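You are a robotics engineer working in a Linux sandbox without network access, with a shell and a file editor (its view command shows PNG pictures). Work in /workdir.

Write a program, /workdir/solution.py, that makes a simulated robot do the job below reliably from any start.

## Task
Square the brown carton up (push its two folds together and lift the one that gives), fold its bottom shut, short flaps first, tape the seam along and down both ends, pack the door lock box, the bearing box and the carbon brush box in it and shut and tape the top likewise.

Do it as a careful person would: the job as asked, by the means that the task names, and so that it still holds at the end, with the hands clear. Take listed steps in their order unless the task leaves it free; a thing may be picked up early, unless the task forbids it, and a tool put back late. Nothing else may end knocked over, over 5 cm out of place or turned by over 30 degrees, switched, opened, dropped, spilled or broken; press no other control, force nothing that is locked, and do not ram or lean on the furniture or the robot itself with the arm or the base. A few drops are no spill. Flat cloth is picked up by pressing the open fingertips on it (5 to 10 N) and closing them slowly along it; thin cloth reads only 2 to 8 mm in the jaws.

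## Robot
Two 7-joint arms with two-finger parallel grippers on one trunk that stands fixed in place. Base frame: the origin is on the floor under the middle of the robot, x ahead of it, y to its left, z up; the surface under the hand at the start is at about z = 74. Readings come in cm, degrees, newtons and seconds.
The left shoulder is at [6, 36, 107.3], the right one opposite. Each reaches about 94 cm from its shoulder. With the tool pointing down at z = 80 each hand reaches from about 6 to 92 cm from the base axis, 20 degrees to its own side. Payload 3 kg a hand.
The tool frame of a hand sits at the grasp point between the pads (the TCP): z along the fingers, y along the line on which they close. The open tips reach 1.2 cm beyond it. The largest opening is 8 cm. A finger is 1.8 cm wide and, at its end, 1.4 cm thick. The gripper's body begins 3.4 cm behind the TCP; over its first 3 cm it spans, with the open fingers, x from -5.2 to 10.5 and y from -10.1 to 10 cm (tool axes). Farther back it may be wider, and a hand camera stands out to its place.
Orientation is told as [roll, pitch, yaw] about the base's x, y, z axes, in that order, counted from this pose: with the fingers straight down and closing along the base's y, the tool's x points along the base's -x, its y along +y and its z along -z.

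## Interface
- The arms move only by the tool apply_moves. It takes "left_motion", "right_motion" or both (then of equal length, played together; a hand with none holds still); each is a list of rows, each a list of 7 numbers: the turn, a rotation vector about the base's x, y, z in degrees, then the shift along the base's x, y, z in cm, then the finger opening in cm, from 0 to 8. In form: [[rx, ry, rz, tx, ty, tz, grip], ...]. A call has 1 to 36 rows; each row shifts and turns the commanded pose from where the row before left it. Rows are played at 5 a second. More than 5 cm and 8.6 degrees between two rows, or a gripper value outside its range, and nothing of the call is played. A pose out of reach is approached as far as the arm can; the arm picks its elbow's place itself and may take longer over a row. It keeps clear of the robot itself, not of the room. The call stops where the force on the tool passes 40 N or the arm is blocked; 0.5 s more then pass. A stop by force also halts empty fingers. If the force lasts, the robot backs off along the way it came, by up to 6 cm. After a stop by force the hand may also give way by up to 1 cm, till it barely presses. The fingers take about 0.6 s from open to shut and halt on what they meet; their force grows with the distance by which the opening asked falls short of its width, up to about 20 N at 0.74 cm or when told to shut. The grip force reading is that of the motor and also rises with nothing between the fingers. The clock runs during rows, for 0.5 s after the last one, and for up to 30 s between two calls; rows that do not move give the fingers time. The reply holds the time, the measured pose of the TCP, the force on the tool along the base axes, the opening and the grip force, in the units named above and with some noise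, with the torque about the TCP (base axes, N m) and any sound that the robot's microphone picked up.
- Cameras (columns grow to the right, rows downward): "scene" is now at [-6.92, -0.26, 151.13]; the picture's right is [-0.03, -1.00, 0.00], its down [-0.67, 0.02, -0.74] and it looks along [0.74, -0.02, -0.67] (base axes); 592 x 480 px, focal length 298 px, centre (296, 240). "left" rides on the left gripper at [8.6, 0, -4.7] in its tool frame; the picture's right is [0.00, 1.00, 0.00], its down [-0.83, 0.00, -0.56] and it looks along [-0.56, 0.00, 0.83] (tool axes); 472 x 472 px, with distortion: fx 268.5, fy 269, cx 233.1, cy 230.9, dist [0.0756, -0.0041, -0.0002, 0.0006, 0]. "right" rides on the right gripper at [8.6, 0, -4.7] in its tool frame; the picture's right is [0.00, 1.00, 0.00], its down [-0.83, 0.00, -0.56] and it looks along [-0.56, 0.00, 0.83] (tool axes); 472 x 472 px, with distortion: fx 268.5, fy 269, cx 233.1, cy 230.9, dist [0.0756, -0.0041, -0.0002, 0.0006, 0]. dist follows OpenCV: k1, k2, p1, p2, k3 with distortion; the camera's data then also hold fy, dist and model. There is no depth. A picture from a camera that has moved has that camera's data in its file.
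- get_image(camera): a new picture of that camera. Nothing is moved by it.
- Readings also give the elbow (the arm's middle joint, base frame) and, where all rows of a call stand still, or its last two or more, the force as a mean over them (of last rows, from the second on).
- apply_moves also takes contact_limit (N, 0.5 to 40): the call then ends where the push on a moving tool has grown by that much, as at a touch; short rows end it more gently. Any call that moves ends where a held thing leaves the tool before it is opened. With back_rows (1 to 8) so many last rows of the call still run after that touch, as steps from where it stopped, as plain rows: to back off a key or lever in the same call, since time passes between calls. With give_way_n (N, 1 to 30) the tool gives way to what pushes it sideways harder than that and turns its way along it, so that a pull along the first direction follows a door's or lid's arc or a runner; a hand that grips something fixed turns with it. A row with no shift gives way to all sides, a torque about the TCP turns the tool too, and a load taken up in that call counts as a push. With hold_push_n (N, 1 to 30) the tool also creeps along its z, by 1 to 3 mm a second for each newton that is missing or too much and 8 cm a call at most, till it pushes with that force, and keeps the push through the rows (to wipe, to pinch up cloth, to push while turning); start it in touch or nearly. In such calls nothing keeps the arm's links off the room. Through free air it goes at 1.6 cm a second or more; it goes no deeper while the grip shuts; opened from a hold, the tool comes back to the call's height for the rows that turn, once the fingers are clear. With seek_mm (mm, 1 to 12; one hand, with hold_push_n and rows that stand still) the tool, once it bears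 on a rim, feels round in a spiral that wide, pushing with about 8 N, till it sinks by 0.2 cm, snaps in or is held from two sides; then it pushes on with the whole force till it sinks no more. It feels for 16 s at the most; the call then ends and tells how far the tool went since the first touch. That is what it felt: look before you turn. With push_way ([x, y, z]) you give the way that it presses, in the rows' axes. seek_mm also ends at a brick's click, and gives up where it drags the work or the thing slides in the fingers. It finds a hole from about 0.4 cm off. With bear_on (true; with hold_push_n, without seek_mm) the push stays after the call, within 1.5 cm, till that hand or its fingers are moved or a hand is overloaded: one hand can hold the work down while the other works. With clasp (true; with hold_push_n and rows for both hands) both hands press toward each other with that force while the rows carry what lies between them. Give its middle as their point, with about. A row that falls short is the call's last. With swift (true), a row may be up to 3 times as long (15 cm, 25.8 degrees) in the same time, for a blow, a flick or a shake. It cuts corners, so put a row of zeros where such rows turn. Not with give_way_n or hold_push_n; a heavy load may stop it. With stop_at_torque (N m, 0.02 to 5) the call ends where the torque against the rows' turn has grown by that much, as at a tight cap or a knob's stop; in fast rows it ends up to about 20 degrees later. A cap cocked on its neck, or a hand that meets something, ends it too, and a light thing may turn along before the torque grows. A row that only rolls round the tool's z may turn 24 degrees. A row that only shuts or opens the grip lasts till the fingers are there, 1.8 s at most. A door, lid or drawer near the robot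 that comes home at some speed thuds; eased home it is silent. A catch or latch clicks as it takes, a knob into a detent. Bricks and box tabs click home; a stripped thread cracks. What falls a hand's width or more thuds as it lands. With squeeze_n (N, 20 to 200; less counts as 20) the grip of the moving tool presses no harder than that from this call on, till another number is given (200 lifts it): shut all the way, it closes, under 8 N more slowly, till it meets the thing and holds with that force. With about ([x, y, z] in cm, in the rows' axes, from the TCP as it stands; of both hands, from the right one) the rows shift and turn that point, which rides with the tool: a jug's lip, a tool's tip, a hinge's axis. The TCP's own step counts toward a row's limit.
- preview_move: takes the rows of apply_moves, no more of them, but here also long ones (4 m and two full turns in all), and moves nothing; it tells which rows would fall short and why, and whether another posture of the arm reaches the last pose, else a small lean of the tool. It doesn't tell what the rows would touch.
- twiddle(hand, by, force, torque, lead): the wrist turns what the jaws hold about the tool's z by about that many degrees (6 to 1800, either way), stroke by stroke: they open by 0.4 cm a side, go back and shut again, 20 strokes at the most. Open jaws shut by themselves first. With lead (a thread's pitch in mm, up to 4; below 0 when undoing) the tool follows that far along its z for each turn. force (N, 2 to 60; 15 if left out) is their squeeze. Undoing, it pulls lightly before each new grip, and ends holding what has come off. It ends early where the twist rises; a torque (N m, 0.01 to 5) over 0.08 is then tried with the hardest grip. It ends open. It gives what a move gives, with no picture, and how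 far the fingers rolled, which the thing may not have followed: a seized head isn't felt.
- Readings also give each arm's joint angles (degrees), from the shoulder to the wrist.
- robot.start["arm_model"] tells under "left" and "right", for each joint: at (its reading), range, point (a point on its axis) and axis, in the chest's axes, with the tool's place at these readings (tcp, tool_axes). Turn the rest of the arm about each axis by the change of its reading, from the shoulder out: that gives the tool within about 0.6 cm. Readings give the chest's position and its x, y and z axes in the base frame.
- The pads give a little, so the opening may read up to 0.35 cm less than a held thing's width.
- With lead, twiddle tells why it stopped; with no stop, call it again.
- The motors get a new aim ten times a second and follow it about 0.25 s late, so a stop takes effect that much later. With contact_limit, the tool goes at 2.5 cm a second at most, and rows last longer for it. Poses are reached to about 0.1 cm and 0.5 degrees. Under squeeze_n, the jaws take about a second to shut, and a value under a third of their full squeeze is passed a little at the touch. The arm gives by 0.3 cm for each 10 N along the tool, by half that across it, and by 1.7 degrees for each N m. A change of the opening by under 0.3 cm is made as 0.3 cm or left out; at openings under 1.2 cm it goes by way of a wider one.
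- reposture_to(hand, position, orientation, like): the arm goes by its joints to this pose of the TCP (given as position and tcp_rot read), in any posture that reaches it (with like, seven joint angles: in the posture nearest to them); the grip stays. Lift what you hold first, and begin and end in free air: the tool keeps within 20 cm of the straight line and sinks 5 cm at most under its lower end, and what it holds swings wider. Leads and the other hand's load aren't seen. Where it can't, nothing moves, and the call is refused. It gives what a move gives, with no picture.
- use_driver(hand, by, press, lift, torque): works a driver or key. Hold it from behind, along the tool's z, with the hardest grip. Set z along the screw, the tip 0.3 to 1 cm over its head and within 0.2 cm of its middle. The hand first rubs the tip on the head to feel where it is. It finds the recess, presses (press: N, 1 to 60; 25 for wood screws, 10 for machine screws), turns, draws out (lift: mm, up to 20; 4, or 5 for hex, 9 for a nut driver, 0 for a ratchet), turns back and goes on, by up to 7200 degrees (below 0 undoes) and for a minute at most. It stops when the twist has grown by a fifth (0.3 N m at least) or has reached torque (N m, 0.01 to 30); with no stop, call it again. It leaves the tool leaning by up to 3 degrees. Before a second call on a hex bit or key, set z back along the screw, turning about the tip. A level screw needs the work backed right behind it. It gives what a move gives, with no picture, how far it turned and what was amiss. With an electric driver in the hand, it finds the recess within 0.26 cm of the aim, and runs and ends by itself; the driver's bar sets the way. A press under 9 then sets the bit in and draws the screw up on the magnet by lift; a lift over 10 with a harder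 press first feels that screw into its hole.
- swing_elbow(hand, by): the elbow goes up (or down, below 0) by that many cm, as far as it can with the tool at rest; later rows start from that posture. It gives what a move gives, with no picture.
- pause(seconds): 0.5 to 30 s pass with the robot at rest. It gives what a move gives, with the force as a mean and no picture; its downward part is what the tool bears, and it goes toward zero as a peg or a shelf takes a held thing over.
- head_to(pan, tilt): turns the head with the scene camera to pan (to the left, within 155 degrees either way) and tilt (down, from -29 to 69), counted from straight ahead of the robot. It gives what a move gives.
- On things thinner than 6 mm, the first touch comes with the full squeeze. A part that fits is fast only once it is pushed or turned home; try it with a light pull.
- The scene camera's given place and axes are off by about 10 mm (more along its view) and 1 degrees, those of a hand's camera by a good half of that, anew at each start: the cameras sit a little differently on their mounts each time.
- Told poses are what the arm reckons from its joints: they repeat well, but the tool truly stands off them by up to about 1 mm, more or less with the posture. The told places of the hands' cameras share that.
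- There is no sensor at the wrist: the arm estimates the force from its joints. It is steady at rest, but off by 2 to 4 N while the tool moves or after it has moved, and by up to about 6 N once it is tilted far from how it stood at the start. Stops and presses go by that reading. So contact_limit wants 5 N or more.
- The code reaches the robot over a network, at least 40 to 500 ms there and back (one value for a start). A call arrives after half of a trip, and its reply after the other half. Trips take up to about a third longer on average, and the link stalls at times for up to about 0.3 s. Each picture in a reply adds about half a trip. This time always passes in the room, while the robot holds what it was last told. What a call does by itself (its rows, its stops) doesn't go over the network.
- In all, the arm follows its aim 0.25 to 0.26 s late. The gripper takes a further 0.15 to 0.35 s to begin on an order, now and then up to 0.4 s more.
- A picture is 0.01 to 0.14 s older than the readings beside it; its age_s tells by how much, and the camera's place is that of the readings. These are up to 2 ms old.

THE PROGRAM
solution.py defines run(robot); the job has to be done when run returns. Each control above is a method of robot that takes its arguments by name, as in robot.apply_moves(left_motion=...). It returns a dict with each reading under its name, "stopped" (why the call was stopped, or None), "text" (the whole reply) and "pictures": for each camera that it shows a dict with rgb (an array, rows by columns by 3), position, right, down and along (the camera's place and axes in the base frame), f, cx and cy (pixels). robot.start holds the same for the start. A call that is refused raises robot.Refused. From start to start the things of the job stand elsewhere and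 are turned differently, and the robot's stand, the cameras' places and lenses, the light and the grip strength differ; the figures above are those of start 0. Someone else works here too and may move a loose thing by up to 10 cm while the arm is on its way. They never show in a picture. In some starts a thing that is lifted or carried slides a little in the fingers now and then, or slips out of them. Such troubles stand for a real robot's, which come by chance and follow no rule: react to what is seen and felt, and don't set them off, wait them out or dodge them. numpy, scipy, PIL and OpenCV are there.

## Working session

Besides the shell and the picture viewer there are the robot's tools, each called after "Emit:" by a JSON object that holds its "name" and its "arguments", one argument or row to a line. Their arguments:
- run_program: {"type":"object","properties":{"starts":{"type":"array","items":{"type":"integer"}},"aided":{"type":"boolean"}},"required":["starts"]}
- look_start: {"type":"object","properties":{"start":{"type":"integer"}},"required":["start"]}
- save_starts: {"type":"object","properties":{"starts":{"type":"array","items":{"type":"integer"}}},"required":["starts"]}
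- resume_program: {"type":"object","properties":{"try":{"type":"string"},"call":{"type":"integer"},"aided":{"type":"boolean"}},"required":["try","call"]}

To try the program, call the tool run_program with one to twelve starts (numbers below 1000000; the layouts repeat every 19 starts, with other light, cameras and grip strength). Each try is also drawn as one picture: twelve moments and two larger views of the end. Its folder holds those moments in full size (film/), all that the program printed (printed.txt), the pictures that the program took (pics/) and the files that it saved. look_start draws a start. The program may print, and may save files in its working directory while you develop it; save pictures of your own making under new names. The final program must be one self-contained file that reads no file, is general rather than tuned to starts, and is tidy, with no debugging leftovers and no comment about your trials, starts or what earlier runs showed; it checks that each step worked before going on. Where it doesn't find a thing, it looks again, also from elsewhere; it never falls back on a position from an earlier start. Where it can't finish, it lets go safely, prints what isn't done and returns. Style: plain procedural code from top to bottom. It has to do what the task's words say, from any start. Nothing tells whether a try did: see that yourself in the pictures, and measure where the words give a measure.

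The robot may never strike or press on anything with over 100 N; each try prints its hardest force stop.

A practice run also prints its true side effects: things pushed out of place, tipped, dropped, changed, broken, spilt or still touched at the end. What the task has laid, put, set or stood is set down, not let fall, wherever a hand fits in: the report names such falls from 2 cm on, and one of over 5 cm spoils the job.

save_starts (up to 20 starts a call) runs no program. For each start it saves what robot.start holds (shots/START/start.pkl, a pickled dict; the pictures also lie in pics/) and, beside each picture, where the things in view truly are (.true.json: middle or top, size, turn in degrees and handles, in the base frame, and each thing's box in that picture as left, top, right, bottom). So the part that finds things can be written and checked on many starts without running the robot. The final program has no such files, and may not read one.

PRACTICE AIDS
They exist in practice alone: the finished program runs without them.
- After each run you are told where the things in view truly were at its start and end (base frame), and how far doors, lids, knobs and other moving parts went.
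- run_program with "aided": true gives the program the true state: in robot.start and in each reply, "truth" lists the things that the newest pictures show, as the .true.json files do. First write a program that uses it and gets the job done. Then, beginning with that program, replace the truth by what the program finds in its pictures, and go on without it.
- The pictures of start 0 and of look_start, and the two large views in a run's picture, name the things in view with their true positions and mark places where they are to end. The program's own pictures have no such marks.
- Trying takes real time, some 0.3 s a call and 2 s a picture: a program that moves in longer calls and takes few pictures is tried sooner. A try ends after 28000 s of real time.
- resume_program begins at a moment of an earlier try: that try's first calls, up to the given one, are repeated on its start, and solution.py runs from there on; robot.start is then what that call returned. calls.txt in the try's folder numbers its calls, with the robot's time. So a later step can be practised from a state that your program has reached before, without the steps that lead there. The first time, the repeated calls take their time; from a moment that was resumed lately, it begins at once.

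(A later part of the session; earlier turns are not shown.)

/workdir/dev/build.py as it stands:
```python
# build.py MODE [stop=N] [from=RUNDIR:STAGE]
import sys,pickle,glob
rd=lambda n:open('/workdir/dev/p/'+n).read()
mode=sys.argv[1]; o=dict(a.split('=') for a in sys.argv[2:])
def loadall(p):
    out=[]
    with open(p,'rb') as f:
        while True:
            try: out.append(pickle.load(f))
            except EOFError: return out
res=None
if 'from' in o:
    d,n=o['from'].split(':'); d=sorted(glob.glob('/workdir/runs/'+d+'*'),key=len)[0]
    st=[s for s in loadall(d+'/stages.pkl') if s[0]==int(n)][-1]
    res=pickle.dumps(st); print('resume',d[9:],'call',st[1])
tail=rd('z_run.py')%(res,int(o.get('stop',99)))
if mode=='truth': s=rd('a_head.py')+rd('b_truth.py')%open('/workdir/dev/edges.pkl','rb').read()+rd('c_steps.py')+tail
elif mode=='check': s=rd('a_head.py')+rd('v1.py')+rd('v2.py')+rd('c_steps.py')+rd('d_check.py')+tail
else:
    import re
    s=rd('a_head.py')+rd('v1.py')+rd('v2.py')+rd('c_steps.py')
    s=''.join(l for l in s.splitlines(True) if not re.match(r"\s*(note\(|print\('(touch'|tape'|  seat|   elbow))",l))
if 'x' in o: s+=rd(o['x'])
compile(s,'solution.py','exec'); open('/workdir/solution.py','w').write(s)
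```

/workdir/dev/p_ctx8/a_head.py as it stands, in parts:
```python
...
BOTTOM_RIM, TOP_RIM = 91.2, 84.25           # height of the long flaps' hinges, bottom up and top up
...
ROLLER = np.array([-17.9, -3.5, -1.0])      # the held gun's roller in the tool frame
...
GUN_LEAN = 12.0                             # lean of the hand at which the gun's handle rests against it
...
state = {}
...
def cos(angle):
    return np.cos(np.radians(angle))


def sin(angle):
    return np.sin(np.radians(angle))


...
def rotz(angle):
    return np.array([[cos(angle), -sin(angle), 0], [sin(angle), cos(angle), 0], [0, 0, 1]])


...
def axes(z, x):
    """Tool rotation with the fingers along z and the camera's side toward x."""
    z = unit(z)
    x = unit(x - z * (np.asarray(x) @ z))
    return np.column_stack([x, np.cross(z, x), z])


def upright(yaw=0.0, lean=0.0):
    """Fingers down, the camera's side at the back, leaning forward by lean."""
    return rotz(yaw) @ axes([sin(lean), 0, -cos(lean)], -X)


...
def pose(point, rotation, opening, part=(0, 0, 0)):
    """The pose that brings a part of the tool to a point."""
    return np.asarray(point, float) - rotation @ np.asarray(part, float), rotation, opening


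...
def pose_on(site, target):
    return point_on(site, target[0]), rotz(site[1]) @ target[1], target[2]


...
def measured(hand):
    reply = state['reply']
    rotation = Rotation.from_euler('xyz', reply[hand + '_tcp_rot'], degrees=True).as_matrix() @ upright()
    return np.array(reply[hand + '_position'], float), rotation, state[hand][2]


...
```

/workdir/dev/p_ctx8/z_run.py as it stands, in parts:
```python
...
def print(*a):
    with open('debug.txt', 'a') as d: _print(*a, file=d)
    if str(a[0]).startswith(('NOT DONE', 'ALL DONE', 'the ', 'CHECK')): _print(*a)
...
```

View /workdir/runs/099_start185/film.png

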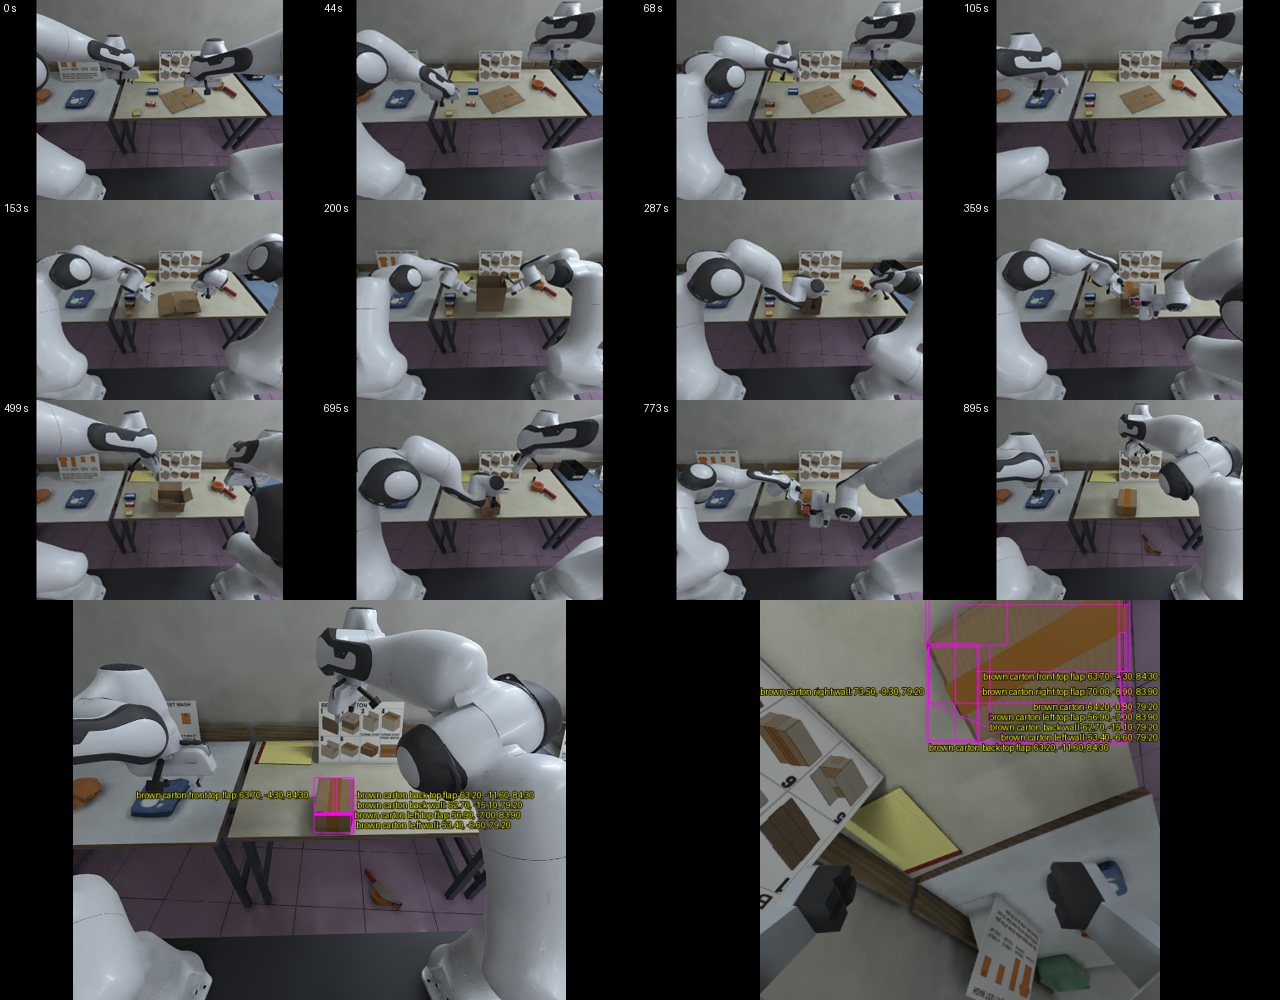

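View /tmp/e.png

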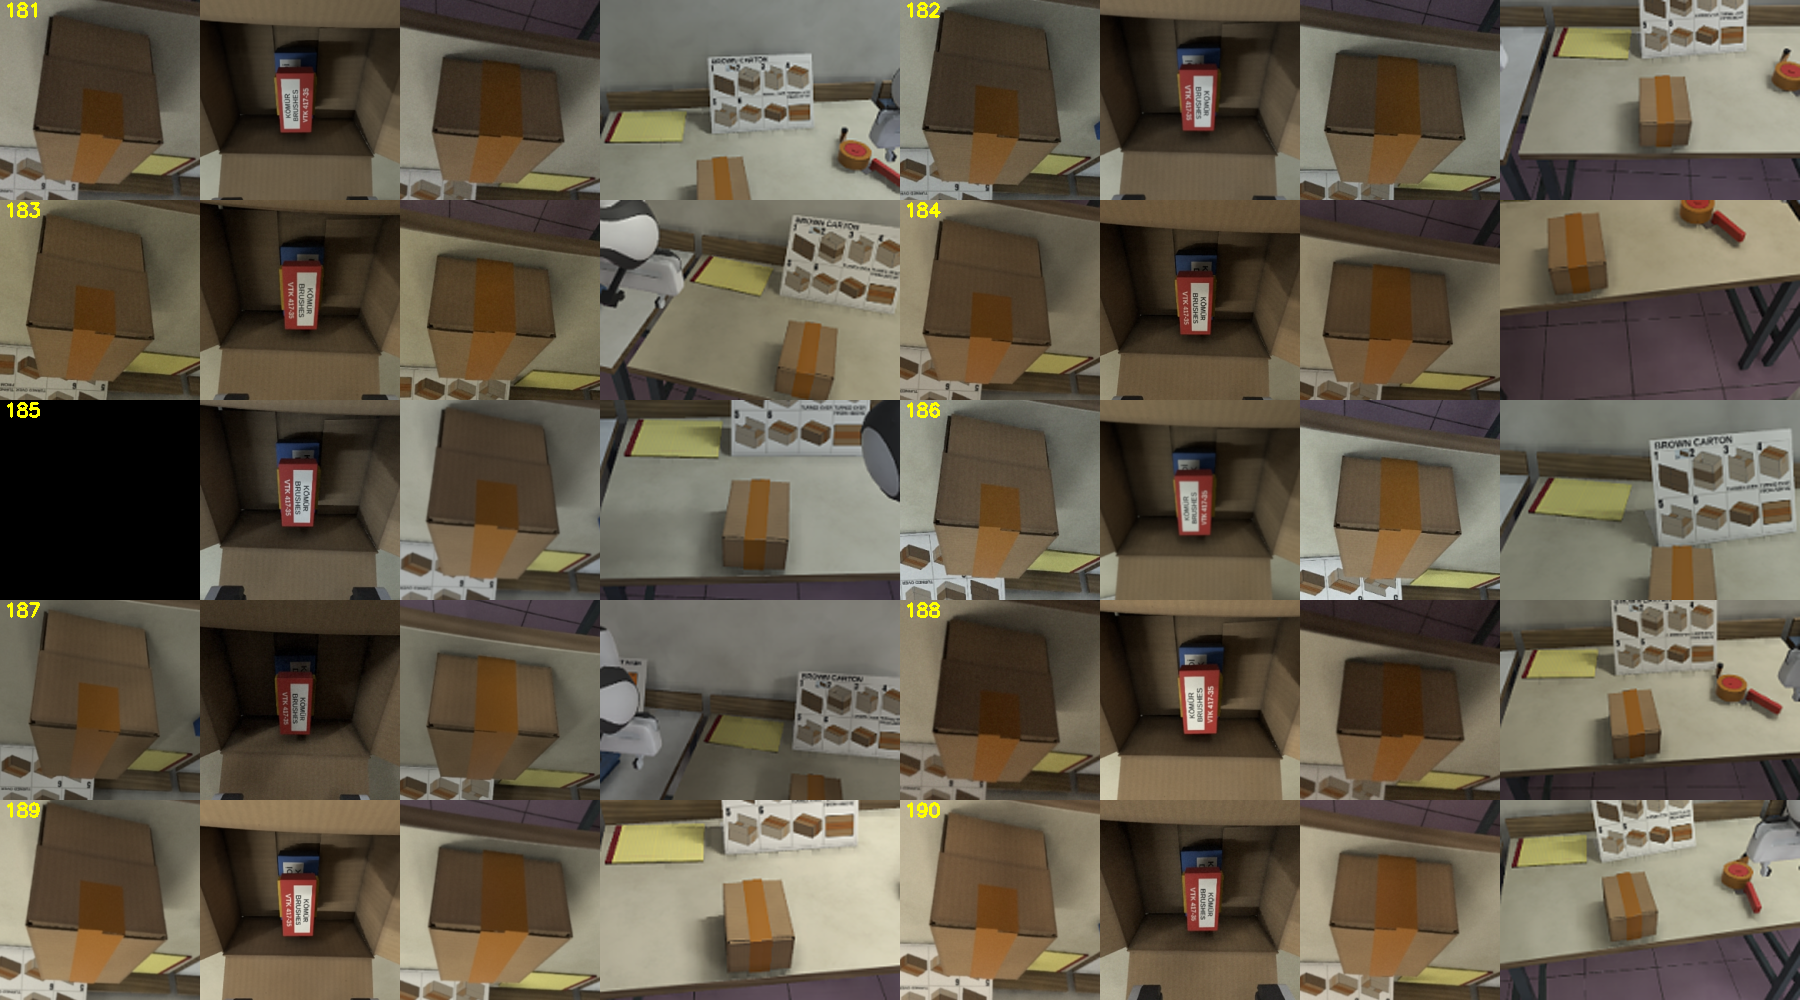

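```bash
cd /workdir/dev; cat > p/x11.py <<'E'

def run(robot):
    state.update(robot=robot, reply=robot.start, left=(None, None, 8), right=(None, None, 0))
    state.update(left=measured('left'), right=measured('right'))
    r = robot.start
    for k in ('right_position', 'right_tcp_rot', 'right_joint angles', 'right_elbow', 'left_position', 'left_joint angles', 'left_elbow', 'stopped'):
        print(k, r.get(k))
    print([(j['range']) for j in r['arm_model']['right']['joints']] if 'arm_model' in r and 'joints' in r['arm_model']['right'] else r.get('arm_model'))
    print(r['text'][:1500])
E
python build.py final x=x11.py; cat kin.py | head -60; grep -rn "fell" ../runs/*/printed.txt ../runs/*/debug.txt | cut -c1-150
```

```text
import numpy as np, pickle
from scipy.spatial.transform import Rotation as Rot
_m = pickle.load(open('/workdir/shots/0/start.pkl','rb'))['arm_model']
CH = np.array([0,0,107.3])
def rod(a,t):
    K=np.array([[0,-a[2],a[1]],[a[2],0,-a[0]],[-a[1],a[0],0]])
    return np.eye(3)+np.sin(t)*K+(1-np.cos(t))*K@K
def fk(h,q,full=False):
    m=_m[h]; R=np.eye(3); t=np.zeros(3); P=[];A=[]
    for i in range(7):
        a=np.array(m['axis'][i]);a=a/np.linalg.norm(a);p=np.array(m['point'][i])
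        P.append(R@p+t+CH);A.append(R@a)
        Ri=rod(a,np.radians(q[i]-m['at'][i]))
        t=t+R@(p-Ri@p);R=R@Ri
    tcp=R@np.array(m['tcp'])+t+CH; T=R@np.array(m['tool_axes']).T
    return (tcp,T,np.array(P),np.array(A)) if full else (tcp,T)
def ik(h,p,R,q0=None,it=100,rest=None):
    m=_m[h];lo,hi=np.array(m['range']).T
    q=np.array(m['at'] if q0 is None else q0,float)
    for k in range(it):
        tcp,T,P,A=fk(h,q,True)
        e=np.r_[(p-tcp)/20,Rot.from_matrix(R@T.T).as_rotvec()]
        if np.linalg.norm(e)<1e-3: break
        J=np.vstack([np.cross(A,tcp-P).T/20,A.T])
        mid=(lo+hi)/2; w=np.clip(np.minimum(q-lo,hi-q)/25,0.05,1)
        Jw=J*w
        dq=w*(Jw.T@np.linalg.solve(Jw@Jw.T+2e-3*np.eye(6),e))
        dq=np.degrees(dq);dq*=min(1,12/np.abs(dq).max())
        q=np.clip(q+dq,lo+1,hi-1)
    tcp,T=fk(h,q)
    return q,np.linalg.norm(p-tcp),np.degrees(np.linalg.norm(Rot.from_matrix(R@T.T).as_rotvec()))
../runs/032_start0/printed.txt:15:not done: a hand fell 15 cm short of its aim
../runs/033_start0/printed.txt:58:NOT DONE: bend the top flaps out - a hand fell 12 cm short of its aim | line ['open_out:756', 'bend_flaps_out:652', 
../runs/034_start0/printed.txt:1:NOT DONE: pack the boxes - Trouble('a hand fell 7 cm short of its aim') | line ['pack_boxes:787', 'pack:478', 'travel
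../runs/034_start1/printed.txt:1:NOT DONE: fold the top shut - Trouble('a hand fell 15 cm short of its aim') | line ['fold_shut:747', 'spin:608', 'go:
../runs/034_start17/printed.txt:1:NOT DONE: fold the top shut - Trouble('a hand fell 14 cm short of its aim') | line ['fold_shut:747', 'spin:608', 'go
../runs/034_start6/printed.txt:1:NOT DONE: tape the bottom - Trouble('a hand fell 4 cm short of its aim') | line ['tape_shut:760', 'tape_seam:708', 't
../runs/036_start0/printed.txt:1:NOT DONE: fold the top shut - Trouble('a hand fell 20 cm short of its aim') | line ['fold_shut:815', 'spin:624', 'go:
../runs/036_start6/printed.txt:2:NOT DONE: tape the bottom - Trouble('a hand fell 13 cm short of its aim') | line ['tape_shut:828', 'tape_seam:769', '
../runs/036_start7/printed.txt:1:NOT DONE: fold the top shut - Trouble('a hand fell 15 cm short of its aim') | line ['fold_shut:815', 'spin:624', 'go:
../runs/037_start0/printed.txt:1:NOT DONE: look over the table - Trouble('a hand fell 59 cm short of its aim') | line ['survey:281', 'travel:190', 'go
../runs/037_start29/printed.txt:1:NOT DONE: look over the table - Trouble('a hand fell 54 cm short of its aim') | line ['survey:281', 'travel:190', 'g
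../runs/037_start33/printed.txt:1:NOT DONE: look over the table - Trouble('a hand fell 54 cm short of its aim') | line ['survey:281', 'travel:190', 'g
../runs/037_start6/printed.txt:1:NOT DONE: look over the table - Trouble('a hand fell 59 cm short of its aim') | line ['survey:281', 'travel:190', 'go
../runs/038_start23/printed.txt:1:NOT DONE: tape the top - Trouble('a hand fell 8 cm short of its aim') | line ['tape_shut:840', 'tape_seam:801', 'go:
../runs/038_start27/printed.txt:1:NOT DONE: tape the top - Trouble('a hand fell 8 cm short of its aim') | line ['tape_shut:840', 'tape_seam:801', 'go:
../runs/040_start24/printed.txt:2:NOT DONE: tape the bottom - Trouble('a hand fell 51 cm short of its aim') | line ['tape_shut:1129', 'go:185']
../runs/042_start101/printed.txt:3:Stopped: a hand fell 6 cm short of its aim. Not done: tape the bottom, turn the carton over, bend the top flaps out
../runs/042_start102/printed.txt:3:Stopped: a hand fell 5 cm short of its aim. Not done: tape the bottom, turn the carton over, bend the top flaps out
../runs/042_start104/printed.txt:2:Stopped: a hand fell 6 cm short of its aim. Not done: tape the top, put the gun back.
../runs/042_start104/printed.txt:3:a hand fell 8 cm short of its aim
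../runs/069_start114/printed.txt:3:NOT DONE: pack the boxes - Trouble('a hand fell 3 cm short of its aim') | line ['pack_boxes:1365', 'pack:862', 'tak
../runs/073_start133/printed.txt:1:NOT DONE: pack the boxes - Trouble('a hand fell 22 cm short of its aim') | line ['pack_boxes:1376', 'find_carton:63
../runs/077_start136/printed.txt:2:NOT DONE: probe - Trouble('a hand fell 17 cm short of its aim') | line ['probe:1512', 'find_gun:602', 'find:569', '
../runs/091_start162/printed.txt:1:a hand fell 6 cm short of its aim
../runs/099_start185/printed.txt:1:a hand fell 8 cm short of its aim
../runs/099_start185/printed.txt:2:a hand fell 24 cm short of its aim
../runs/034_start0/debug.txt:221:NOT DONE: pack the boxes - Trouble('a hand fell 7 cm short of its aim') | line ['pack_boxes:787', 'pack:478', 'travel
../runs/034_start1/debug.txt:285:NOT DONE: fold the top shut - Trouble('a hand fell 15 cm short of its aim') | line ['fold_shut:747', 'spin:608', 'go:
../runs/034_start17/debug.txt:294:NOT DONE: fold the top shut - Trouble('a hand fell 14 cm short of its aim') | line ['fold_shut:747', 'spin:608', 'go
../runs/034_start6/debug.txt:123:NOT DONE: tape the bottom - Trouble('a hand fell 4 cm short of its aim') | line ['tape_shut:760', 'tape_seam:708', 't
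../runs/036_start0/debug.txt:272:NOT DONE: fold the top shut - Trouble('a hand fell 20 cm short of its aim') | line ['fold_shut:815', 'spin:624', 'go:
../runs/036_start6/debug.txt:158:NOT DONE: tape the bottom - Trouble('a hand fell 13 cm short of its aim') | line ['tape_shut:828', 'tape_seam:769', '
../runs/036_start7/debug.txt:290:NOT DONE: fold the top shut - Trouble('a hand fell 15 cm short of its aim') | line ['fold_shut:815', 'spin:624', 'go:
../runs/037_start0/debug.txt:9:calib left 2 a hand fell 12 cm short of its aim
../runs/037_start0/debug.txt:11:NOT DONE: look over the table - Trouble('a hand fell 59 cm short of its aim') | line ['survey:281', 'travel:190', 'go:
../runs/037_start29/debug.txt:9:calib left 2 a hand fell 7 cm short of its aim
../runs/037_start29/debug.txt:11:NOT DONE: look over the table - Trouble('a hand fell 54 cm short of its aim') | line ['survey:281', 'travel:190', 'go
../runs/037_start33/debug.txt:10:calib left 2 a hand fell 6 cm short of its aim
../runs/037_start33/debug.txt:12:NOT DONE: look over the table - Trouble('a hand fell 54 cm short of its aim') | line ['survey:281', 'travel:190', 'go
../runs/037_start6/debug.txt:10:calib left 2 a hand fell 12 cm short of its aim
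../runs/037_start6/debug.txt:12:NOT DONE: look over the table - Trouble('a hand fell 59 cm short of its aim') | line ['survey:281', 'travel:190', 'go:
../runs/038_start23/debug.txt:335:NOT DONE: tape the top - Trouble('a hand fell 8 cm short of its aim') | line ['tape_shut:840', 'tape_seam:801', 'go:
../runs/038_start27/debug.txt:342:NOT DONE: tape the top - Trouble('a hand fell 8 cm short of its aim') | line ['tape_shut:840', 'tape_seam:801', 'go:
../runs/040_start24/debug.txt:228:NOT DONE: tape the bottom - Trouble('a hand fell 51 cm short of its aim') | line ['tape_shut:1129', 'go:185']
../runs/040_start6/debug.txt:223:a hand fell 7 cm short of its aim
../runs/040_start6/debug.txt:412:a hand fell 6 cm short of its aim
../runs/054_start101/debug.txt:50:a hand fell 23 cm short of its aim
../runs/054_start101/debug.txt:55:a hand fell 23 cm short of its aim
../runs/054_start101/debug.txt:60:a hand fell 23 cm short of its aim
../runs/054_start101/debug.txt:65:a hand fell 23 cm short of its aim
../runs/054_start101/debug.txt:70:a hand fell 23 cm short of its aim
../runs/054_start101/debug.txt:75:a hand fell 23 cm short of its aim
../runs/054_start101/debug.txt:80:a hand fell 23 cm short of its aim
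../runs/054_start101/debug.txt:85:a hand fell 23 cm short of its aim
../runs/056_start101/debug.txt:53:a hand fell 23 cm short of its aim
../runs/056_start101/debug.txt:58:a hand fell 23 cm short of its aim
../runs/056_start101/debug.txt:63:a hand fell 23 cm short of its aim
../runs/056_start101/debug.txt:68:a hand fell 23 cm short of its aim
../runs/056_start101/debug.txt:73:a hand fell 23 cm short of its aim
../runs/056_start101/debug.txt:78:a hand fell 23 cm short of its aim
../runs/056_start101/debug.txt:83:a hand fell 23 cm short of its aim
../runs/056_start101/debug.txt:88:a hand fell 23 cm short of its aim
../runs/058_start112/debug.txt:376:a hand fell 11 cm short of its aim
../runs/069_start114/debug.txt:30:NOT DONE: pack the boxes - Trouble('a hand fell 3 cm short of its aim') | line ['pack_boxes:1365', 'pack:862', 'take
../runs/073_start133/debug.txt:274:NOT DONE: pack the boxes - Trouble('a hand fell 22 cm short of its aim') | line ['pack_boxes:1376', 'find_carton:63
../runs/077_start136/debug.txt:56:NOT DONE: probe - Trouble('a hand fell 17 cm short of its aim') | line ['probe:1512', 'find_gun:602', 'find:569', 't
../runs/080_start158/debug.txt:56:a hand fell 3 cm short of its aim
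../runs/080_start158/debug.txt:171:a hand fell 8 cm short of its aim
../runs/080_start158/debug.txt:393:a hand fell 4 cm short of its aim
../runs/081_start150/debug.txt:29:a hand fell 9 cm short of its aim
../runs/081_start150/debug.txt:132:a hand fell 7 cm short of its aim
../runs/081_start150/debug.txt:239:a hand fell 5 cm short of its aim
../runs/081_start150/debug.txt:241:a hand fell 7 cm short of its aim
../runs/082_start151/debug.txt:59:a hand fell 8 cm short of its aim
../runs/082_start151/debug.txt:61:a hand fell 5 cm short of its aim
../runs/082_start151/debug.txt:69:a hand fell 5 cm short of its aim
../runs/082_start151/debug.txt:76:a hand fell 7 cm short of its aim
../runs/082_start151/debug.txt:78:a hand fell 5 cm short of its aim
../runs/082_start151/debug.txt:86:a hand fell 13 cm short of its aim
../runs/082_start151/debug.txt:93:a hand fell 7 cm short of its aim
../runs/082_start151/debug.txt:95:a hand fell 5 cm short of its aim
../runs/082_start151/debug.txt:111:a hand fell 17 cm short of its aim
../runs/082_start151/debug.txt:120:a hand fell 5 cm short of its aim
../runs/082_start151/debug.txt:127:a hand fell 7 cm short of its aim
../runs/082_start151/debug.txt:129:a hand fell 5 cm short of its aim
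../runs/082_start151/debug.txt:155:a hand fell 7 cm short of its aim
../runs/082_start151/debug.txt:157:a hand fell 5 cm short of its aim
../runs/082_start151/debug.txt:165:a hand fell 12 cm short of its aim
../runs/082_start151/debug.txt:172:a hand fell 7 cm short of its aim
../runs/082_start151/debug.txt:174:a hand fell 5 cm short of its aim
../runs/082_start151/debug.txt:200:a hand fell 7 cm short of its aim
../runs/082_start151/debug.txt:202:a hand fell 5 cm short of its aim
../runs/082_start151/debug.txt:228:a hand fell 7 cm short of its aim
../runs/082_start151/debug.txt:230:a hand fell 5 cm short of its aim
../runs/082_start151/debug.txt:238:a hand fell 4 cm short of its aim
../runs/082_start151/debug.txt:245:a hand fell 7 cm short of its aim
../runs/082_start151/debug.txt:247:a hand fell 5 cm short of its aim
../runs/083_start151/debug.txt:35:a hand fell 3 cm short of its aim
../runs/083_start151/debug.txt:44:a hand fell 5 cm short of its aim
../runs/083_start151/debug.txt:211:a hand fell 3 cm short of its aim
../runs/083_start151/debug.txt:229:a hand fell 4 cm short of its aim
../runs/085_start148/debug.txt:35:a hand fell 16 cm short of its aim
../runs/085_start148/debug.txt:42:a hand fell 16 cm short of its aim
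../runs/085_start148/debug.txt:49:a hand fell 16 cm short of its aim
../runs/085_start148/debug.txt:56:a hand fell 16 cm short of its aim
../runs/085_start148/debug.txt:63:a hand fell 16 cm short of its aim
../runs/085_start148/debug.txt:70:a hand fell 16 cm short of its aim
../runs/085_start148/debug.txt:77:a hand fell 16 cm short of its aim
../runs/085_start148/debug.txt:84:a hand fell 16 cm short of its aim
../runs/085_start148/debug.txt:91:a hand fell 16 cm short of its aim
../runs/085_start148/debug.txt:98:a hand fell 16 cm short of its aim
```

Emit:
{"name": "resume_program", "arguments": {
  "try": "runs/099_start185",
  "call": 351,
  "aided": true
}}

```text
start 185: the program ran to its end; ended at 785 s after 0 calls; force stops 0; side effects: wc carton front top is still touched; wc gun is still touched; picture: runs/100_start185/film.png
truly, at the start (base frame, cm): brown carton middle [69.6, -15.4, 74.2], turned -66.0 degrees; door lock box middle [80.2, 3.8, 76.0], turned 89.0 degrees; brown carton inside top [65.6, -17.3, 81.3], turned -66.0 degrees; bearing box middle [55.7, 16.5, 75.0], turned 96.0 degrees; carbon brush box middle [65.2, 5.6, 75.3], turned -100.0 degrees; brown carton left bottom flap middle [60.9, -16.1, 74.8], turned to 0.0 degrees (shut 90.0, open 0.0); brown carton front bottom flap middle [61.7, -19.0, 74.2], turned to 0.0 degrees (shut 90.0, open 0.0); brown carton back bottom flap middle [67.5, -31.7, 75.1], turned to 0.0 degrees (shut 90.0, open 0.0); brown carton left wall middle [68.4, -12.7, 74.8], turned to 2.0 degrees (shut 90.0, open 0.0); brown carton back wall middle [75.4, -28.2, 75.1], turned to 178.0 degrees (shut 90.0, open 0.0); brown carton left top flap middle [75.9, -9.3, 74.8], turned to 0.0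 degrees (shut 90.0, open 0.0); brown carton front top flap middle [77.5, -11.9, 74.2], turned to 0.0 degrees (shut 90.0, open 0.0)
truly, at the end (base frame, cm): brown carton middle [64.4, -1.4, 79.2], turned -8.0 degrees; door lock box middle [64.1, -8.1, 76.3], turned 85.0 degrees; bearing box middle [64.0, -7.6, 79.3], turned 174.0 degrees; carbon brush box middle [64.1, -7.6, 81.6], turned 84.0 degrees; brown carton front top flap middle [63.9, -4.9, 84.3], turned to 90.3 degrees (shut 90.0, open 0.0); red tape gun middle [42.1, -5.8, 93.6], turned -9.0 degrees; brown carton left top flap middle [57.1, -7.6, 83.9], turned to 90.1 degrees (shut 90.0, open 0.0); brown carton back top flap middle [63.4, -12.1, 84.3], turned to 90.2 degrees (shut 90.0, open 0.0); brown carton left wall middle [53.5, -7.2, 79.2], turned to 88.1 degrees (shut 90.0, open 0.0)
truly, parts that move: brown carton left bottom flap turns from 90 (shut) to 0 (open) degrees: 0 at the start, 0 to 166.5 on the way, 89.7 at the end; brown carton front bottom flap turns from 90 (shut) to 0 (open) degrees: 0 at the start, 0 to 90.3 on the way, 90 at the end; brown carton back bottom flap turns from 90 (shut) to 0 (open) degrees: 0 at the start, 0 to 90.4 on the way, 90 at the end; brown carton left wall turns from 90 (shut) to 0 (open) degrees: 2 at the start, 2 to 135 on the way, 88.1 at the end; brown carton back wall turns from 90 (shut) to 0 (open) degrees: 178 at the start, 45 to 178 on the way, 91.9 at the end; brown carton left top flap turns from 90 (shut) to 0 (open) degrees: 0 at the start, -98.1 to 165.1 on the way, 90.1 at the end; brown carton front top flap turns from 90 (shut) to 0 (open) degrees: 0 at the start, -97.8 to 90.4 on the way, 90.3 at the end; brown carton back top flap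 turns from 90 (shut) to 0 (open) degrees: 0 at the start, -100.9 to 90.3 on the way, 90.2 at the end
18]
right_tcp_rot [78.4, 43.9, -24.6]
right_joint angles [15.0, -3.0, 14.7, 161.6, 131.8, 67.3, -29.0]
right_elbow [11.59, -32.31, 139.3]
left_position [63.47, -2.61, 85.9]
left_joint angles [-24.1, 62.5, 58.5, 105.1, -2.4, 25.9, -84.5]
left_elbow [36.31, 41.81, 118.09]
stopped None
{'left': {'at': [10.84, 4.56, 5.05, 120.08, -0.53, 55.31, 16.11], 'range': [[-164.0, 164.0], [-99.0, 99.0], [-164.0, 164.0], [6.0, 174.0], [-164.0, 164.0], [-33.0, 179.0], [-209.0, 119.0]], 'point': [[6.0, 36.0, 0.0], [6.0, 36.0, 0.0], [8.47, 35.53, 31.5], [16.38, 33.27, 30.85], [51.25, 23.25, 15.81], [51.25, 23.25, 15.81], [59.72, 20.8, 5.12]], 'axis': [[0.0, 0.0, -1.0], [0.1881, 0.9822, 0.0], [-0.0781, 0.015, -0.9968], [0.2735, 0.9619, -0.007], [-0.7904, 0.2289, 0.5683], [0.2785, 0.9604, 0.0006], [-0.0012, -0.0003, 1.0]], 'slides': [False, False, False, False, False, False, False], 'tcp': [59.73, 20.8, -4.88], 'tool_axes': [[-1.0, 0.0011, -0.0012], [0.0011, 1.0, 0.0003], [0.0012, 0.0003, -1.0]]}, 'right': {'at': [6.46, -17.19, 7.77, 142.41, 2.82, 54.66, 12.27], 'range': [[-164.0, 164.0], [-99.0, 99.0], [-164.0, 164.0], [6.0, 174.0], [-164.0, 164.0], [-33.0, 179.0], [-209.0, 119.0]], 'point': [[6.0, -36.0, 0.0], [6.0, -36.0, 0.0], [-3.28, -37.05, 30.19], [4.35, -35.06, 32.6], [39.53, -27.0, 17.12], [39.53, -27.0, 17.12], [48.13, -25.13, 6.42]], 'axis': [[0.0, 0.0, 1.0], [-0.1125, 0.9936, 0.0], [-0.2937, -0.0333, 0.9553], [-0.2399, 0.97, -0.04], [0.7972, 0.1733, -0.5783], [-0.2123, 0.9772, 0.0002], [0.0001, 0.0002, -1.0]], 'slides': [False, False, False, False, False, False, False], 'tcp': [48.14, -25.13, -3.58], 'tool_axes': [[-1.0, 0.0003, -0.0001], [0.0003, 1.0, 0.0002], [0.0001, 0.0002, -1.0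]]}}
time: 784.9
left_position: [63.47, -2.61, 85.9]
left_tcp_rot: [0.2, -48.2, -97.9]
left_wrist_force: [1.7, -0.2, 22.6]
left_moment: [-0.08, 0.52, -0.02]
left_gripper_width: 8.0
left_grip_force: 0.1
left_joint angles: [-24.1, 62.5, 58.5, 105.1, -2.4, 25.9, -84.5]
left_elbow: [36.31, 41.81, 118.09]
right_position: [38.42, -4.24, 95.18]
right_tcp_rot: [78.4, 43.9, -24.6]
right_wrist_force: [0.6, -0.3, 0.0]
right_moment: [0.0, 0.26, -0.05]
right_gripper_width: 2.24
right_grip_force: 32.4
right_joint angles: [15.0, -3.0, 14.7, 161.6, 131.8, 67.3, -29.0]
right_elbow: [11.59, -32.31, 139.3]
right joints allow a turn about the tool's z of: [140.0, -180.0]
chest position: [-0.02, -0.02, 107.3]
chest axes: [[1.0, 0.0, 0.0004], [0.0, 1.0, 0.0], [-0.0004, 0.0, 1.0]]
head pan, tilt: [-0.7, 44.6]
```

```bash
cd /workdir; grep -h -A3 "^cut" runs/09[2378]_start*/debug.txt | grep -v "^--" | cut -c1-210 | head -80
```

```text
cut t393 | l [63.4, -0.4, 92.8] F[4, 1, 18] w7.94 q[11, 29, 17, 108, 63, 40, -115] | r [44.0, -5.8, 102.8] F[-5, -3, -6] w2.2 q[-35, -15, 56, 154, 114, 76, -3] snap
      c170 apply t394.6 | l [63.4, -0.4, 92.8] F[4, 2, 20] w7.94 | r [38.7, -5.7, 102.1] F[0, -2, -4] w2.2  
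      c171 apply t396.8 | l [63.4, -0.4, 92.8] F[4, 2, 19] w7.94 | r [38.5, -27.7, 109.7] F[-2, -1, -3] w2.2  
      c172 apply t398.7 | l [63.2, 7.7, 102.8] F[4, 0, -2] w7.96 | r [38.5, -27.7, 109.6] F[-2, -1, -4] w2.2  
cut t1084 | l [63.3, -0.2, 85.9] F[7, 1, 25] w7.99 q[-16, 48, 48, 110, 37, 22, -107] | r [43.2, -5.3, 95.3] F[-7, -2, -3] w2.2 q[-38, 8, 59, 152, 111, 65, -24] snap
      c441 apply t1085.5 | l [63.3, -0.2, 85.9] F[6, 1, 25] w7.99 | r [38.7, -5.3, 95.1] F[0, -1, -4] w2.2  
      c442 apply t1087.7 | l [63.3, -0.2, 85.9] F[5, 2, 26] w7.99 | r [38.8, -27.3, 102.6] F[-2, -1, -4] w2.2  
      c443 apply t1089.6 | l [63.0, 8.0, 95.8] F[3, 0, -1] w7.99 | r [38.9, -27.2, 102.6] F[-2, -4, -4] w2.2  
cut t346 | l [63.6, -3.6, 92.8] F[-3, -1, 20] w7.96 q[-6, 37, 40, 106, 45, 30, -104] | r [44.5, -8.4, 102.7] F[-1, 3, -2] w2.29 q[-30, -13, 46, 154, 109, 76, -5] snap
      c150 apply t348.0 | l [63.6, -3.6, 92.8] F[-2, -1, 20] w7.96 | r [39.2, -8.3, 102.1] F[1, 3, -2] w2.29  
      c151 apply t350.3 | l [63.6, -3.6, 92.8] F[-3, -1, 20] w7.96 | r [38.8, -30.3, 109.5] F[1, 4, -3] w2.29  
      c152 apply t352.2 | l [63.6, 4.5, 102.8] F[-1, -1, 0] w7.96 | r [38.9, -30.3, 109.5] F[1, 2, -3] w2.29  
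cut t773 | l [63.1, -3.5, 85.9] F[-5, 1, 23] w8.0 q[-26, 66, 61, 108, -17, 19, -69] | r [44.6, -8.2, 96.2] F[-2, 3, -2] w2.31 q[4, 2, 12, 152, 109, 70, -14] snap
      c328 apply t775.4 | l [63.1, -3.5, 85.9] F[-5, 1, 23] w8.0 | r [38.4, -8.0, 95.2] F[2, 3, -3] w2.31  
      c329 apply t777.7 | l [63.1, -3.5, 85.9] F[-5, 1, 23] w8.0 | r [37.9, -30.1, 102.6] F[0, 4, -3] w2.31  
      c330 apply t779.6 | l [63.2, 4.7, 95.8] F[-4, -1, -1] w8.0 | r [38.0, -30.1, 102.6] F[0, 3, -2] w2.31  
cut t384 | l [64.0, -8.9, 92.8] F[4, 0, 20] w7.96 q[-9, 48, 50, 102, 24, 23, -88] | r [44.4, -13.7, 102.7] F[-6, 1, -7] w2.18 q[-51, -21, 57, 157, 105, 89, -3] snap
      c168 apply t386.4 | l [64.0, -8.8, 92.8] F[4, -1, 19] w7.96 | r [39.1, -13.6, 102.0] F[0, 1, -8] w2.18  
      c169 apply t388.7 | l [64.0, -8.9, 92.8] F[4, 0, 19] w7.96 | r [38.7, -35.6, 109.5] F[-2, 1, -6] w2.18  
      c170 apply t390.6 | l [63.6, -0.8, 102.8] F[-1, -1, 0] w7.98 | r [38.8, -35.6, 109.5] F[0, 1, -7] w2.18  
cut t804 | l [63.4, -8.9, 85.9] F[4, 0, 22] w7.96 q[-19, 70, 60, 101, -23, 18, -61] | r [42.9, -13.7, 95.2] F[-6, -1, -8] w2.18 q[-8, 1, 16, 157, 102, 76, -21] snap
      c344 apply t806.1 | l [63.4, -8.9, 85.9] F[3, 0, 22] w7.96 | r [38.6, -13.6, 95.0] F[-2, 0, -7] w2.18  
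      c345 apply t808.2 | l [63.4, -8.9, 85.9] F[3, 0, 22] w7.96 | r [38.2, -35.7, 102.5] F[-2, 1, -8] w2.18  
      c346 apply t810.2 | l [63.2, -0.7, 95.8] F[-1, -2, 0] w7.96 | r [38.3, -35.6, 102.5] F[-1, 2, -7] w2.18  
cut t390 | l [68.8, -8.4, 92.8] F[-2, 0, 17] w8.0 q[-4, 51, 44, 90, 24, 30, -88] | r [49.3, -13.2, 102.9] F[-4, -2, -7] w2.22 q[-30, -5, 37, 148, 98, 76, -4] snap
      c150 apply t392.5 | l [68.8, -8.4, 92.8] F[-2, 0, 17] w8.0 | r [44.0, -13.2, 102.2] F[2, -2, -7] w2.22  
      c151 apply t394.8 | l [68.8, -8.4, 92.8] F[-3, 1, 17] w8.0 | r [43.8, -35.2, 109.8] F[1, 0, -6] w2.22  
      c152 apply t396.9 | l [68.5, -0.2, 102.8] F[-3, 0, -2] w8.0 | r [43.8, -35.2, 109.7] F[2, -1, -7] w2.22  
cut t857 | l [68.3, -8.2, 85.8] F[-3, 0, 19] w8.0 q[-14, 68, 56, 90, -8, 24, -74] | r [47.9, -12.9, 95.4] F[-3, -1, -8] w2.22 q[-5, 7, 13, 148, 101, 74, -20] snap
      c330 apply t858.7 | l [68.3, -8.2, 85.8] F[-3, 0, 19] w8.0 | r [43.5, -12.8, 95.2] F[2, -1, -6] w2.22  
      c331 apply t861.2 | l [68.3, -8.2, 85.8] F[-3, 0, 19] w8.0 | r [43.2, -34.8, 102.8] F[1, -1, -7] w2.22  
      c332 apply t863.5 | l [68.1, 0.0, 95.9] F[-2, 1, -1] w8.0 | r [43.3, -34.8, 102.7] F[2, -1, -7] w2.22  
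cut t329 | l [63.7, -0.0, 92.9] F[5, -2, 22] w7.97 q[-11, 35, 42, 110, 46, 31, -107] | r [44.2, -5.1, 102.7] F[-6, 1, -5] w2.2 q[-42, -17, 63, 153, 115, 78, -3] snap
      c150 apply t330.9 | l [63.7, -0.0, 92.9] F[4, -1, 22] w7.97 | r [39.0, -5.1, 102.1] F[0, 1, -5] w2.2  
      c151 apply t332.9 | l [63.7, -0.0, 92.9] F[4, -1, 22] w7.97 | r [39.1, -27.1, 109.6] F[0, 1, -5] w2.2  
      c152 apply t334.6 | l [63.4, 8.1, 102.8] F[2, -2, -2] w8.0 | r [39.2, -27.1, 109.6] F[-2, 1, -5] w2.2  
cut t394 | l [63.5, -0.4, 92.8] F[6, 2, 18] w7.99 q[11, 29, 16, 108, 63, 41, -115] | r [44.1, -5.1, 102.8] F[-7, -1, -3] w2.2 q[-33, -14, 54, 153, 116, 74, -4] snap
      c170 apply t395.7 | l [63.5, -0.4, 92.8] F[6, 2, 18] w7.99 | r [38.8, -5.0, 102.1] F[-1, -1, -4] w2.2  
      c171 apply t397.8 | l [63.5, -0.4, 92.8] F[5, 3, 19] w7.99 | r [38.3, -27.0, 109.6] F[-1, 0, -3] w2.2  
      c172 apply t399.7 | l [63.4, 7.8, 102.9] F[4, 2, -2] w8.01 | r [38.4, -27.0, 109.6] F[-1, -2, -4] w2.2  
cut t890 | l [62.3, -0.4, 85.9] F[3, 0, 22] w7.99 q[1, 38, 29, 109, 60, 31, -120] | r [41.9, -5.6, 95.3] F[-8, -2, -4] w2.2 q[7, 2, 15, 154, 114, 70, -22] snap
      c382 apply t891.4 | l [62.3, -0.4, 85.9] F[3, 0, 22] w7.99 | r [37.5, -5.7, 95.2] F[-2, -3, -5] w2.2  
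      c383 apply t893.6 | l [62.3, -0.4, 85.9] F[3, 0, 23] w7.99 | r [37.4, -27.7, 102.7] F[-1, -2, -4] w2.2  
      c384 apply t895.6 | l [62.0, 7.7, 95.9] F[2, 0, 0] w7.99 | r [37.4, -27.6, 102.6] F[-1, -2, -5] w2.2  
cut t377 | l [64.1, 7.9, 92.8] F[1, 0, 20] w7.96 q[22, 25, -6, 112, 70, 52, -123] | r [44.6, 2.7, 102.7] F[-10, -2, -3] w2.18 q[-20, -2, 53, 144, 120, 60, -8] snap
      c150 apply t379.1 | l [64.1, 7.9, 92.8] F[0, 0, 20] w7.96 | r [39.3, 2.7, 102.0] F[-2, -1, -3] w2.18  
      c151 apply t382.2 | l [64.1, 7.9, 92.8] F[0, 0, 20] w7.96 | r [39.3, -19.2, 109.6] F[-2, 0, -5] w2.18  
      c152 apply t384.2 | l [63.9, 16.1, 102.8] F[-2, 0, 2] w7.99 | r [39.3, -19.3, 109.5] F[-2, -1, -5] w2.18  
cut t829 | l [63.3, 7.8, 85.9] F[-2, 1, 22] w7.99 q[-48, 77, 69, 115, -42, 27, -59] | r [43.2, 2.8, 95.1] F[-8, -4, -4] w2.18 q[15, 10, 18, 144, 123, 62, -23] snap
      c326 apply t830.6 | l [63.3, 7.8, 85.9] F[-2, 0, 22] w7.99 | r [38.9, 2.8, 95.0] F[-1, -2, -4] w2.18  
      c327 apply t833.7 | l [63.3, 7.8, 85.9] F[-2, 0, 22] w7.99 | r [39.2, -19.1, 102.6] F[-3, -2, -4] w2.18  
      c328 apply t835.8 | l [63.0, 16.1, 95.9] F[-3, 1, 1] w7.99 | r [39.2, -19.1, 102.6] F[-2, -1, -5] w2.18  
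cut t356 | l [63.8, 0.1, 92.8] F[6, -1, 18] w7.96 q[9, 29, 18, 108, 62, 39, -115] | r [44.4, -5.0, 102.7] F[-4, 0, -7] w2.2 q[-42, -16, 62, 152, 114, 77, -3] snap
      c150 apply t358.5 | l [63.8, 0.2, 92.8] F[6, 0, 18] w7.96 | r [39.1, -5.0, 102.1] F[4, -2, -7] w2.2  
      c151 apply t360.6 | l [63.8, 0.2, 92.8] F[5, 0, 18] w7.96 | r [39.2, -27.0, 109.6] F[1, 0, -6] w2.19  
      c152 apply t362.5 | l [63.4, 8.2, 102.8] F[3, -1, 0] w8.0 | r [39.3, -27.0, 109.6] F[2, 1, -7] w2.19  
cut t1024 | l [63.4, -0.1, 85.9] F[4, 0, 24] w8.0 q[-1, 40, 31, 107, 58, 30, -119] | r [43.2, -5.0, 95.4] F[-4, -3, -5] w2.22 q[17, 4, 5, 152, 114, 70, -21] snap
      c424 apply t1025.5 | l [63.4, -0.1, 85.9] F[4, 0, 23] w8.0 | r [38.8, -5.1, 95.2] F[2, -2, -7] w2.22  
      c425 apply t1027.8 | l [63.4, -0.1, 85.9] F[4, 0, 24] w8.0 | r [38.9, -27.1, 102.7] F[1, 0, -7] w2.2  
      c426 apply t1029.7 | l [63.1, 8.2, 95.8] F[2, -1, 0] w7.98 | r [39.0, -27.1, 102.7] F[2, 1, -7] w2.2  
cut t359 | l [68.3, 0.0, 92.8] F[-1, 0, 21] w8.0 q[0, 38, 28, 98, 48, 39, -107] | r [49.1, -4.8, 102.7] F[-2, 0, -6] w2.25 q[-46, -1, 66, 144, 109, 67, -7] snap
      c165 apply t360.9 | l [68.3, 0.0, 92.8] F[-1, 0, 20] w8.0 | r [43.7, -4.6, 102.0] F[2, -1, -5] w2.25  
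      c166 apply t363.0 | l [68.3, 0.0, 92.8] F[-2, 1, 21] w8.0 | r [43.3, -26.6, 109.6] F[1, 1, -6] w2.25  
      c167 apply t364.8 | l [68.3, 8.2, 102.8] F[-2, 0, 0] w7.97 | r [43.4, -26.6, 109.5] F[1, 0, -6] w2.25  
cut t756 | l [67.9, 0.2, 85.9] F[-3, 1, 23] w8.0 q[-24, 63, 56, 101, -1, 25, -83] | r [48.6, -4.7, 95.8] F[-1, 0, -5] w2.27 q[6, 10, 14, 143, 111, 68, -17] snap
      c342 apply t758.3 | l [67.9, 0.2, 85.9] F[-3, 1, 23] w8.0 | r [43.2, -4.6, 95.1] F[2, -1, -5] w2.27  
      c343 apply t760.3 | l [67.9, 0.2, 85.9] F[-3, 2, 24] w8.0 | r [42.9, -26.6, 102.6] F[1, 1, -6] w2.27  
      c344 apply t762.1 | l [67.9, 8.4, 95.8] F[-1, 0, 0] w8.0 | r [43.0, -26.6, 102.6] F[1, 0, -6] w2.27  
cut t335 | l [63.8, -0.1, 92.9] F[5, -2, 24] w8.0 q[-12, 36, 43, 110, 44, 31, -106] | r [44.3, -5.4, 102.7] F[-6, 1, -7] w2.2 q[-42, -17, 63, 153, 116, 78, -2] snap
      c160 apply t337.6 | l [63.8, -0.1, 92.9] F[4, -1, 24] w8.0 | r [38.9, -5.3, 102.0] F[0, 1, -5] w2.2  
      c161 apply t339.6 | l [63.8, -0.1, 92.9] F[3, -1, 24] w8.0 | r [38.8, -27.2, 109.4] F[0, 2, -4] w2.2  
      c162 apply t341.4 | l [63.5, 8.0, 102.9] F[2, -2, -2] w8.0 | r [38.9, -27.3, 109.4] F[-1, 1, -4] w2.2  
cut t750 | l [63.2, -0.0, 86.0] F[1, -2, 22] w7.97 q[-7, 42, 38, 108, 50, 27, -114] | r [42.9, -5.2, 95.2] F[-5, 0, -6] w2.2 q[14, 4, 8, 152, 115, 70, -22] snap
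      c348 apply t751.7 | l [63.2, -0.0, 86.0] F[1, -2, 22] w7.97 | r [38.5, -5.1, 95.0] F[0, 0, -5] w2.2  
      c349 apply t753.7 | l [63.2, -0.0, 86.0] F[0, -1, 23] w7.97 | r [38.4, -27.1, 102.5] F[0, 0, -6] w2.2  
      c350 apply t755.4 | l [63.0, 8.3, 95.8] F[1, -2, -1] w7.97 | r [38.5, -27.1, 102.5] F[-1, 1, -5] w2.2  
cut t347 | l [64.2, -8.7, 92.8] F[-2, -2, 17] w7.97 q[-8, 47, 49, 101, 25, 24, -89] | r [44.6, -13.7, 102.8] F[-7, 1, -5] w2.2 q[-33, -14, 40, 156, 102, 82, -4] snap
      c170 apply t349.0 | l [64.2, -8.6, 92.8] F[-3, -2, 18] w7.97 | r [39.3, -13.6, 102.1] F[0, -2, -5] w2.2  
      c171 apply t351.7 | l [64.1, -8.7, 92.8] F[-2, -2, 17] w7.97 | r [39.2, -35.6, 109.6] F[0, 0, -7] w2.2  
      c172 apply t353.7 | l [63.9, -0.6, 102.8] F[-1, -4, -3] w7.97 | r [39.2, -35.6, 109.6] F[0, -1, -7] w2.2  
```

```bash
cd /workdir/dev; cat > p/x11.py <<'E'

def run(robot):
    state.update(robot=robot, reply=robot.start, left=(None, None, 8), right=(None, None, 0))
    state.update(left=measured('left'), right=measured('right'))
    def at(x, z, slope, y=0.0, yaw=0.0):
        point, rotation, _ = pose([x, y, TOP_RIM + 0.2 + z], rotz(yaw) @ axes(Y, [-cos(slope), 0, sin(slope)]), 0, ROLLER)
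        return point, rotation @ upright().T @ upright(0, GUN_LEAN), 0
    now = state['right']
    R = now[1] @ at(-15, -4.5, 45)[1].T
    yaw = np.degrees(np.arctan2(R[1, 0], R[0, 0]))
    site = ((now[0] - rotz(yaw) @ at(-15, -4.5, 45)[0]) * [1, 1, 0], yaw)
    print('site', site)
    def preview(name, path):
        rows, last = [], now
        for p in path:
            p = pose_on(site, p)
            spin, shift = Rotation.from_matrix(p[1] @ last[1].T).as_rotvec(degrees=True), p[0] - last[0]
            rows += [[*map(float, spin / 7), *map(float, shift / 7), 0.0]] * 7
            last = p
        r = robot.preview_move(right_motion=rows)
        print(name, str(r.get('text') if isinstance(r, dict) else r)[:420].replace('\n', ' | '))
    preview('old', [at(-15, 3, 45, -22)])
    for dy in (5, 10, 15, 20):
        preview('yaw %d' % dy, [at(-15, 3, 45, -22, dy)])
    for x in (-13, -11, -9, -7):
        preview('x %d' % x, [at(x, 3, 45, -22)])
    for x in (-17, -19, -21, -23):
        preview('yaw 23 x %d' % x, [at(x, -4.5, 45, 0, 0), at(x, 3, 45, -22, 23)])
E
python build.py final x=x11.py
```

```text
(no output)
```

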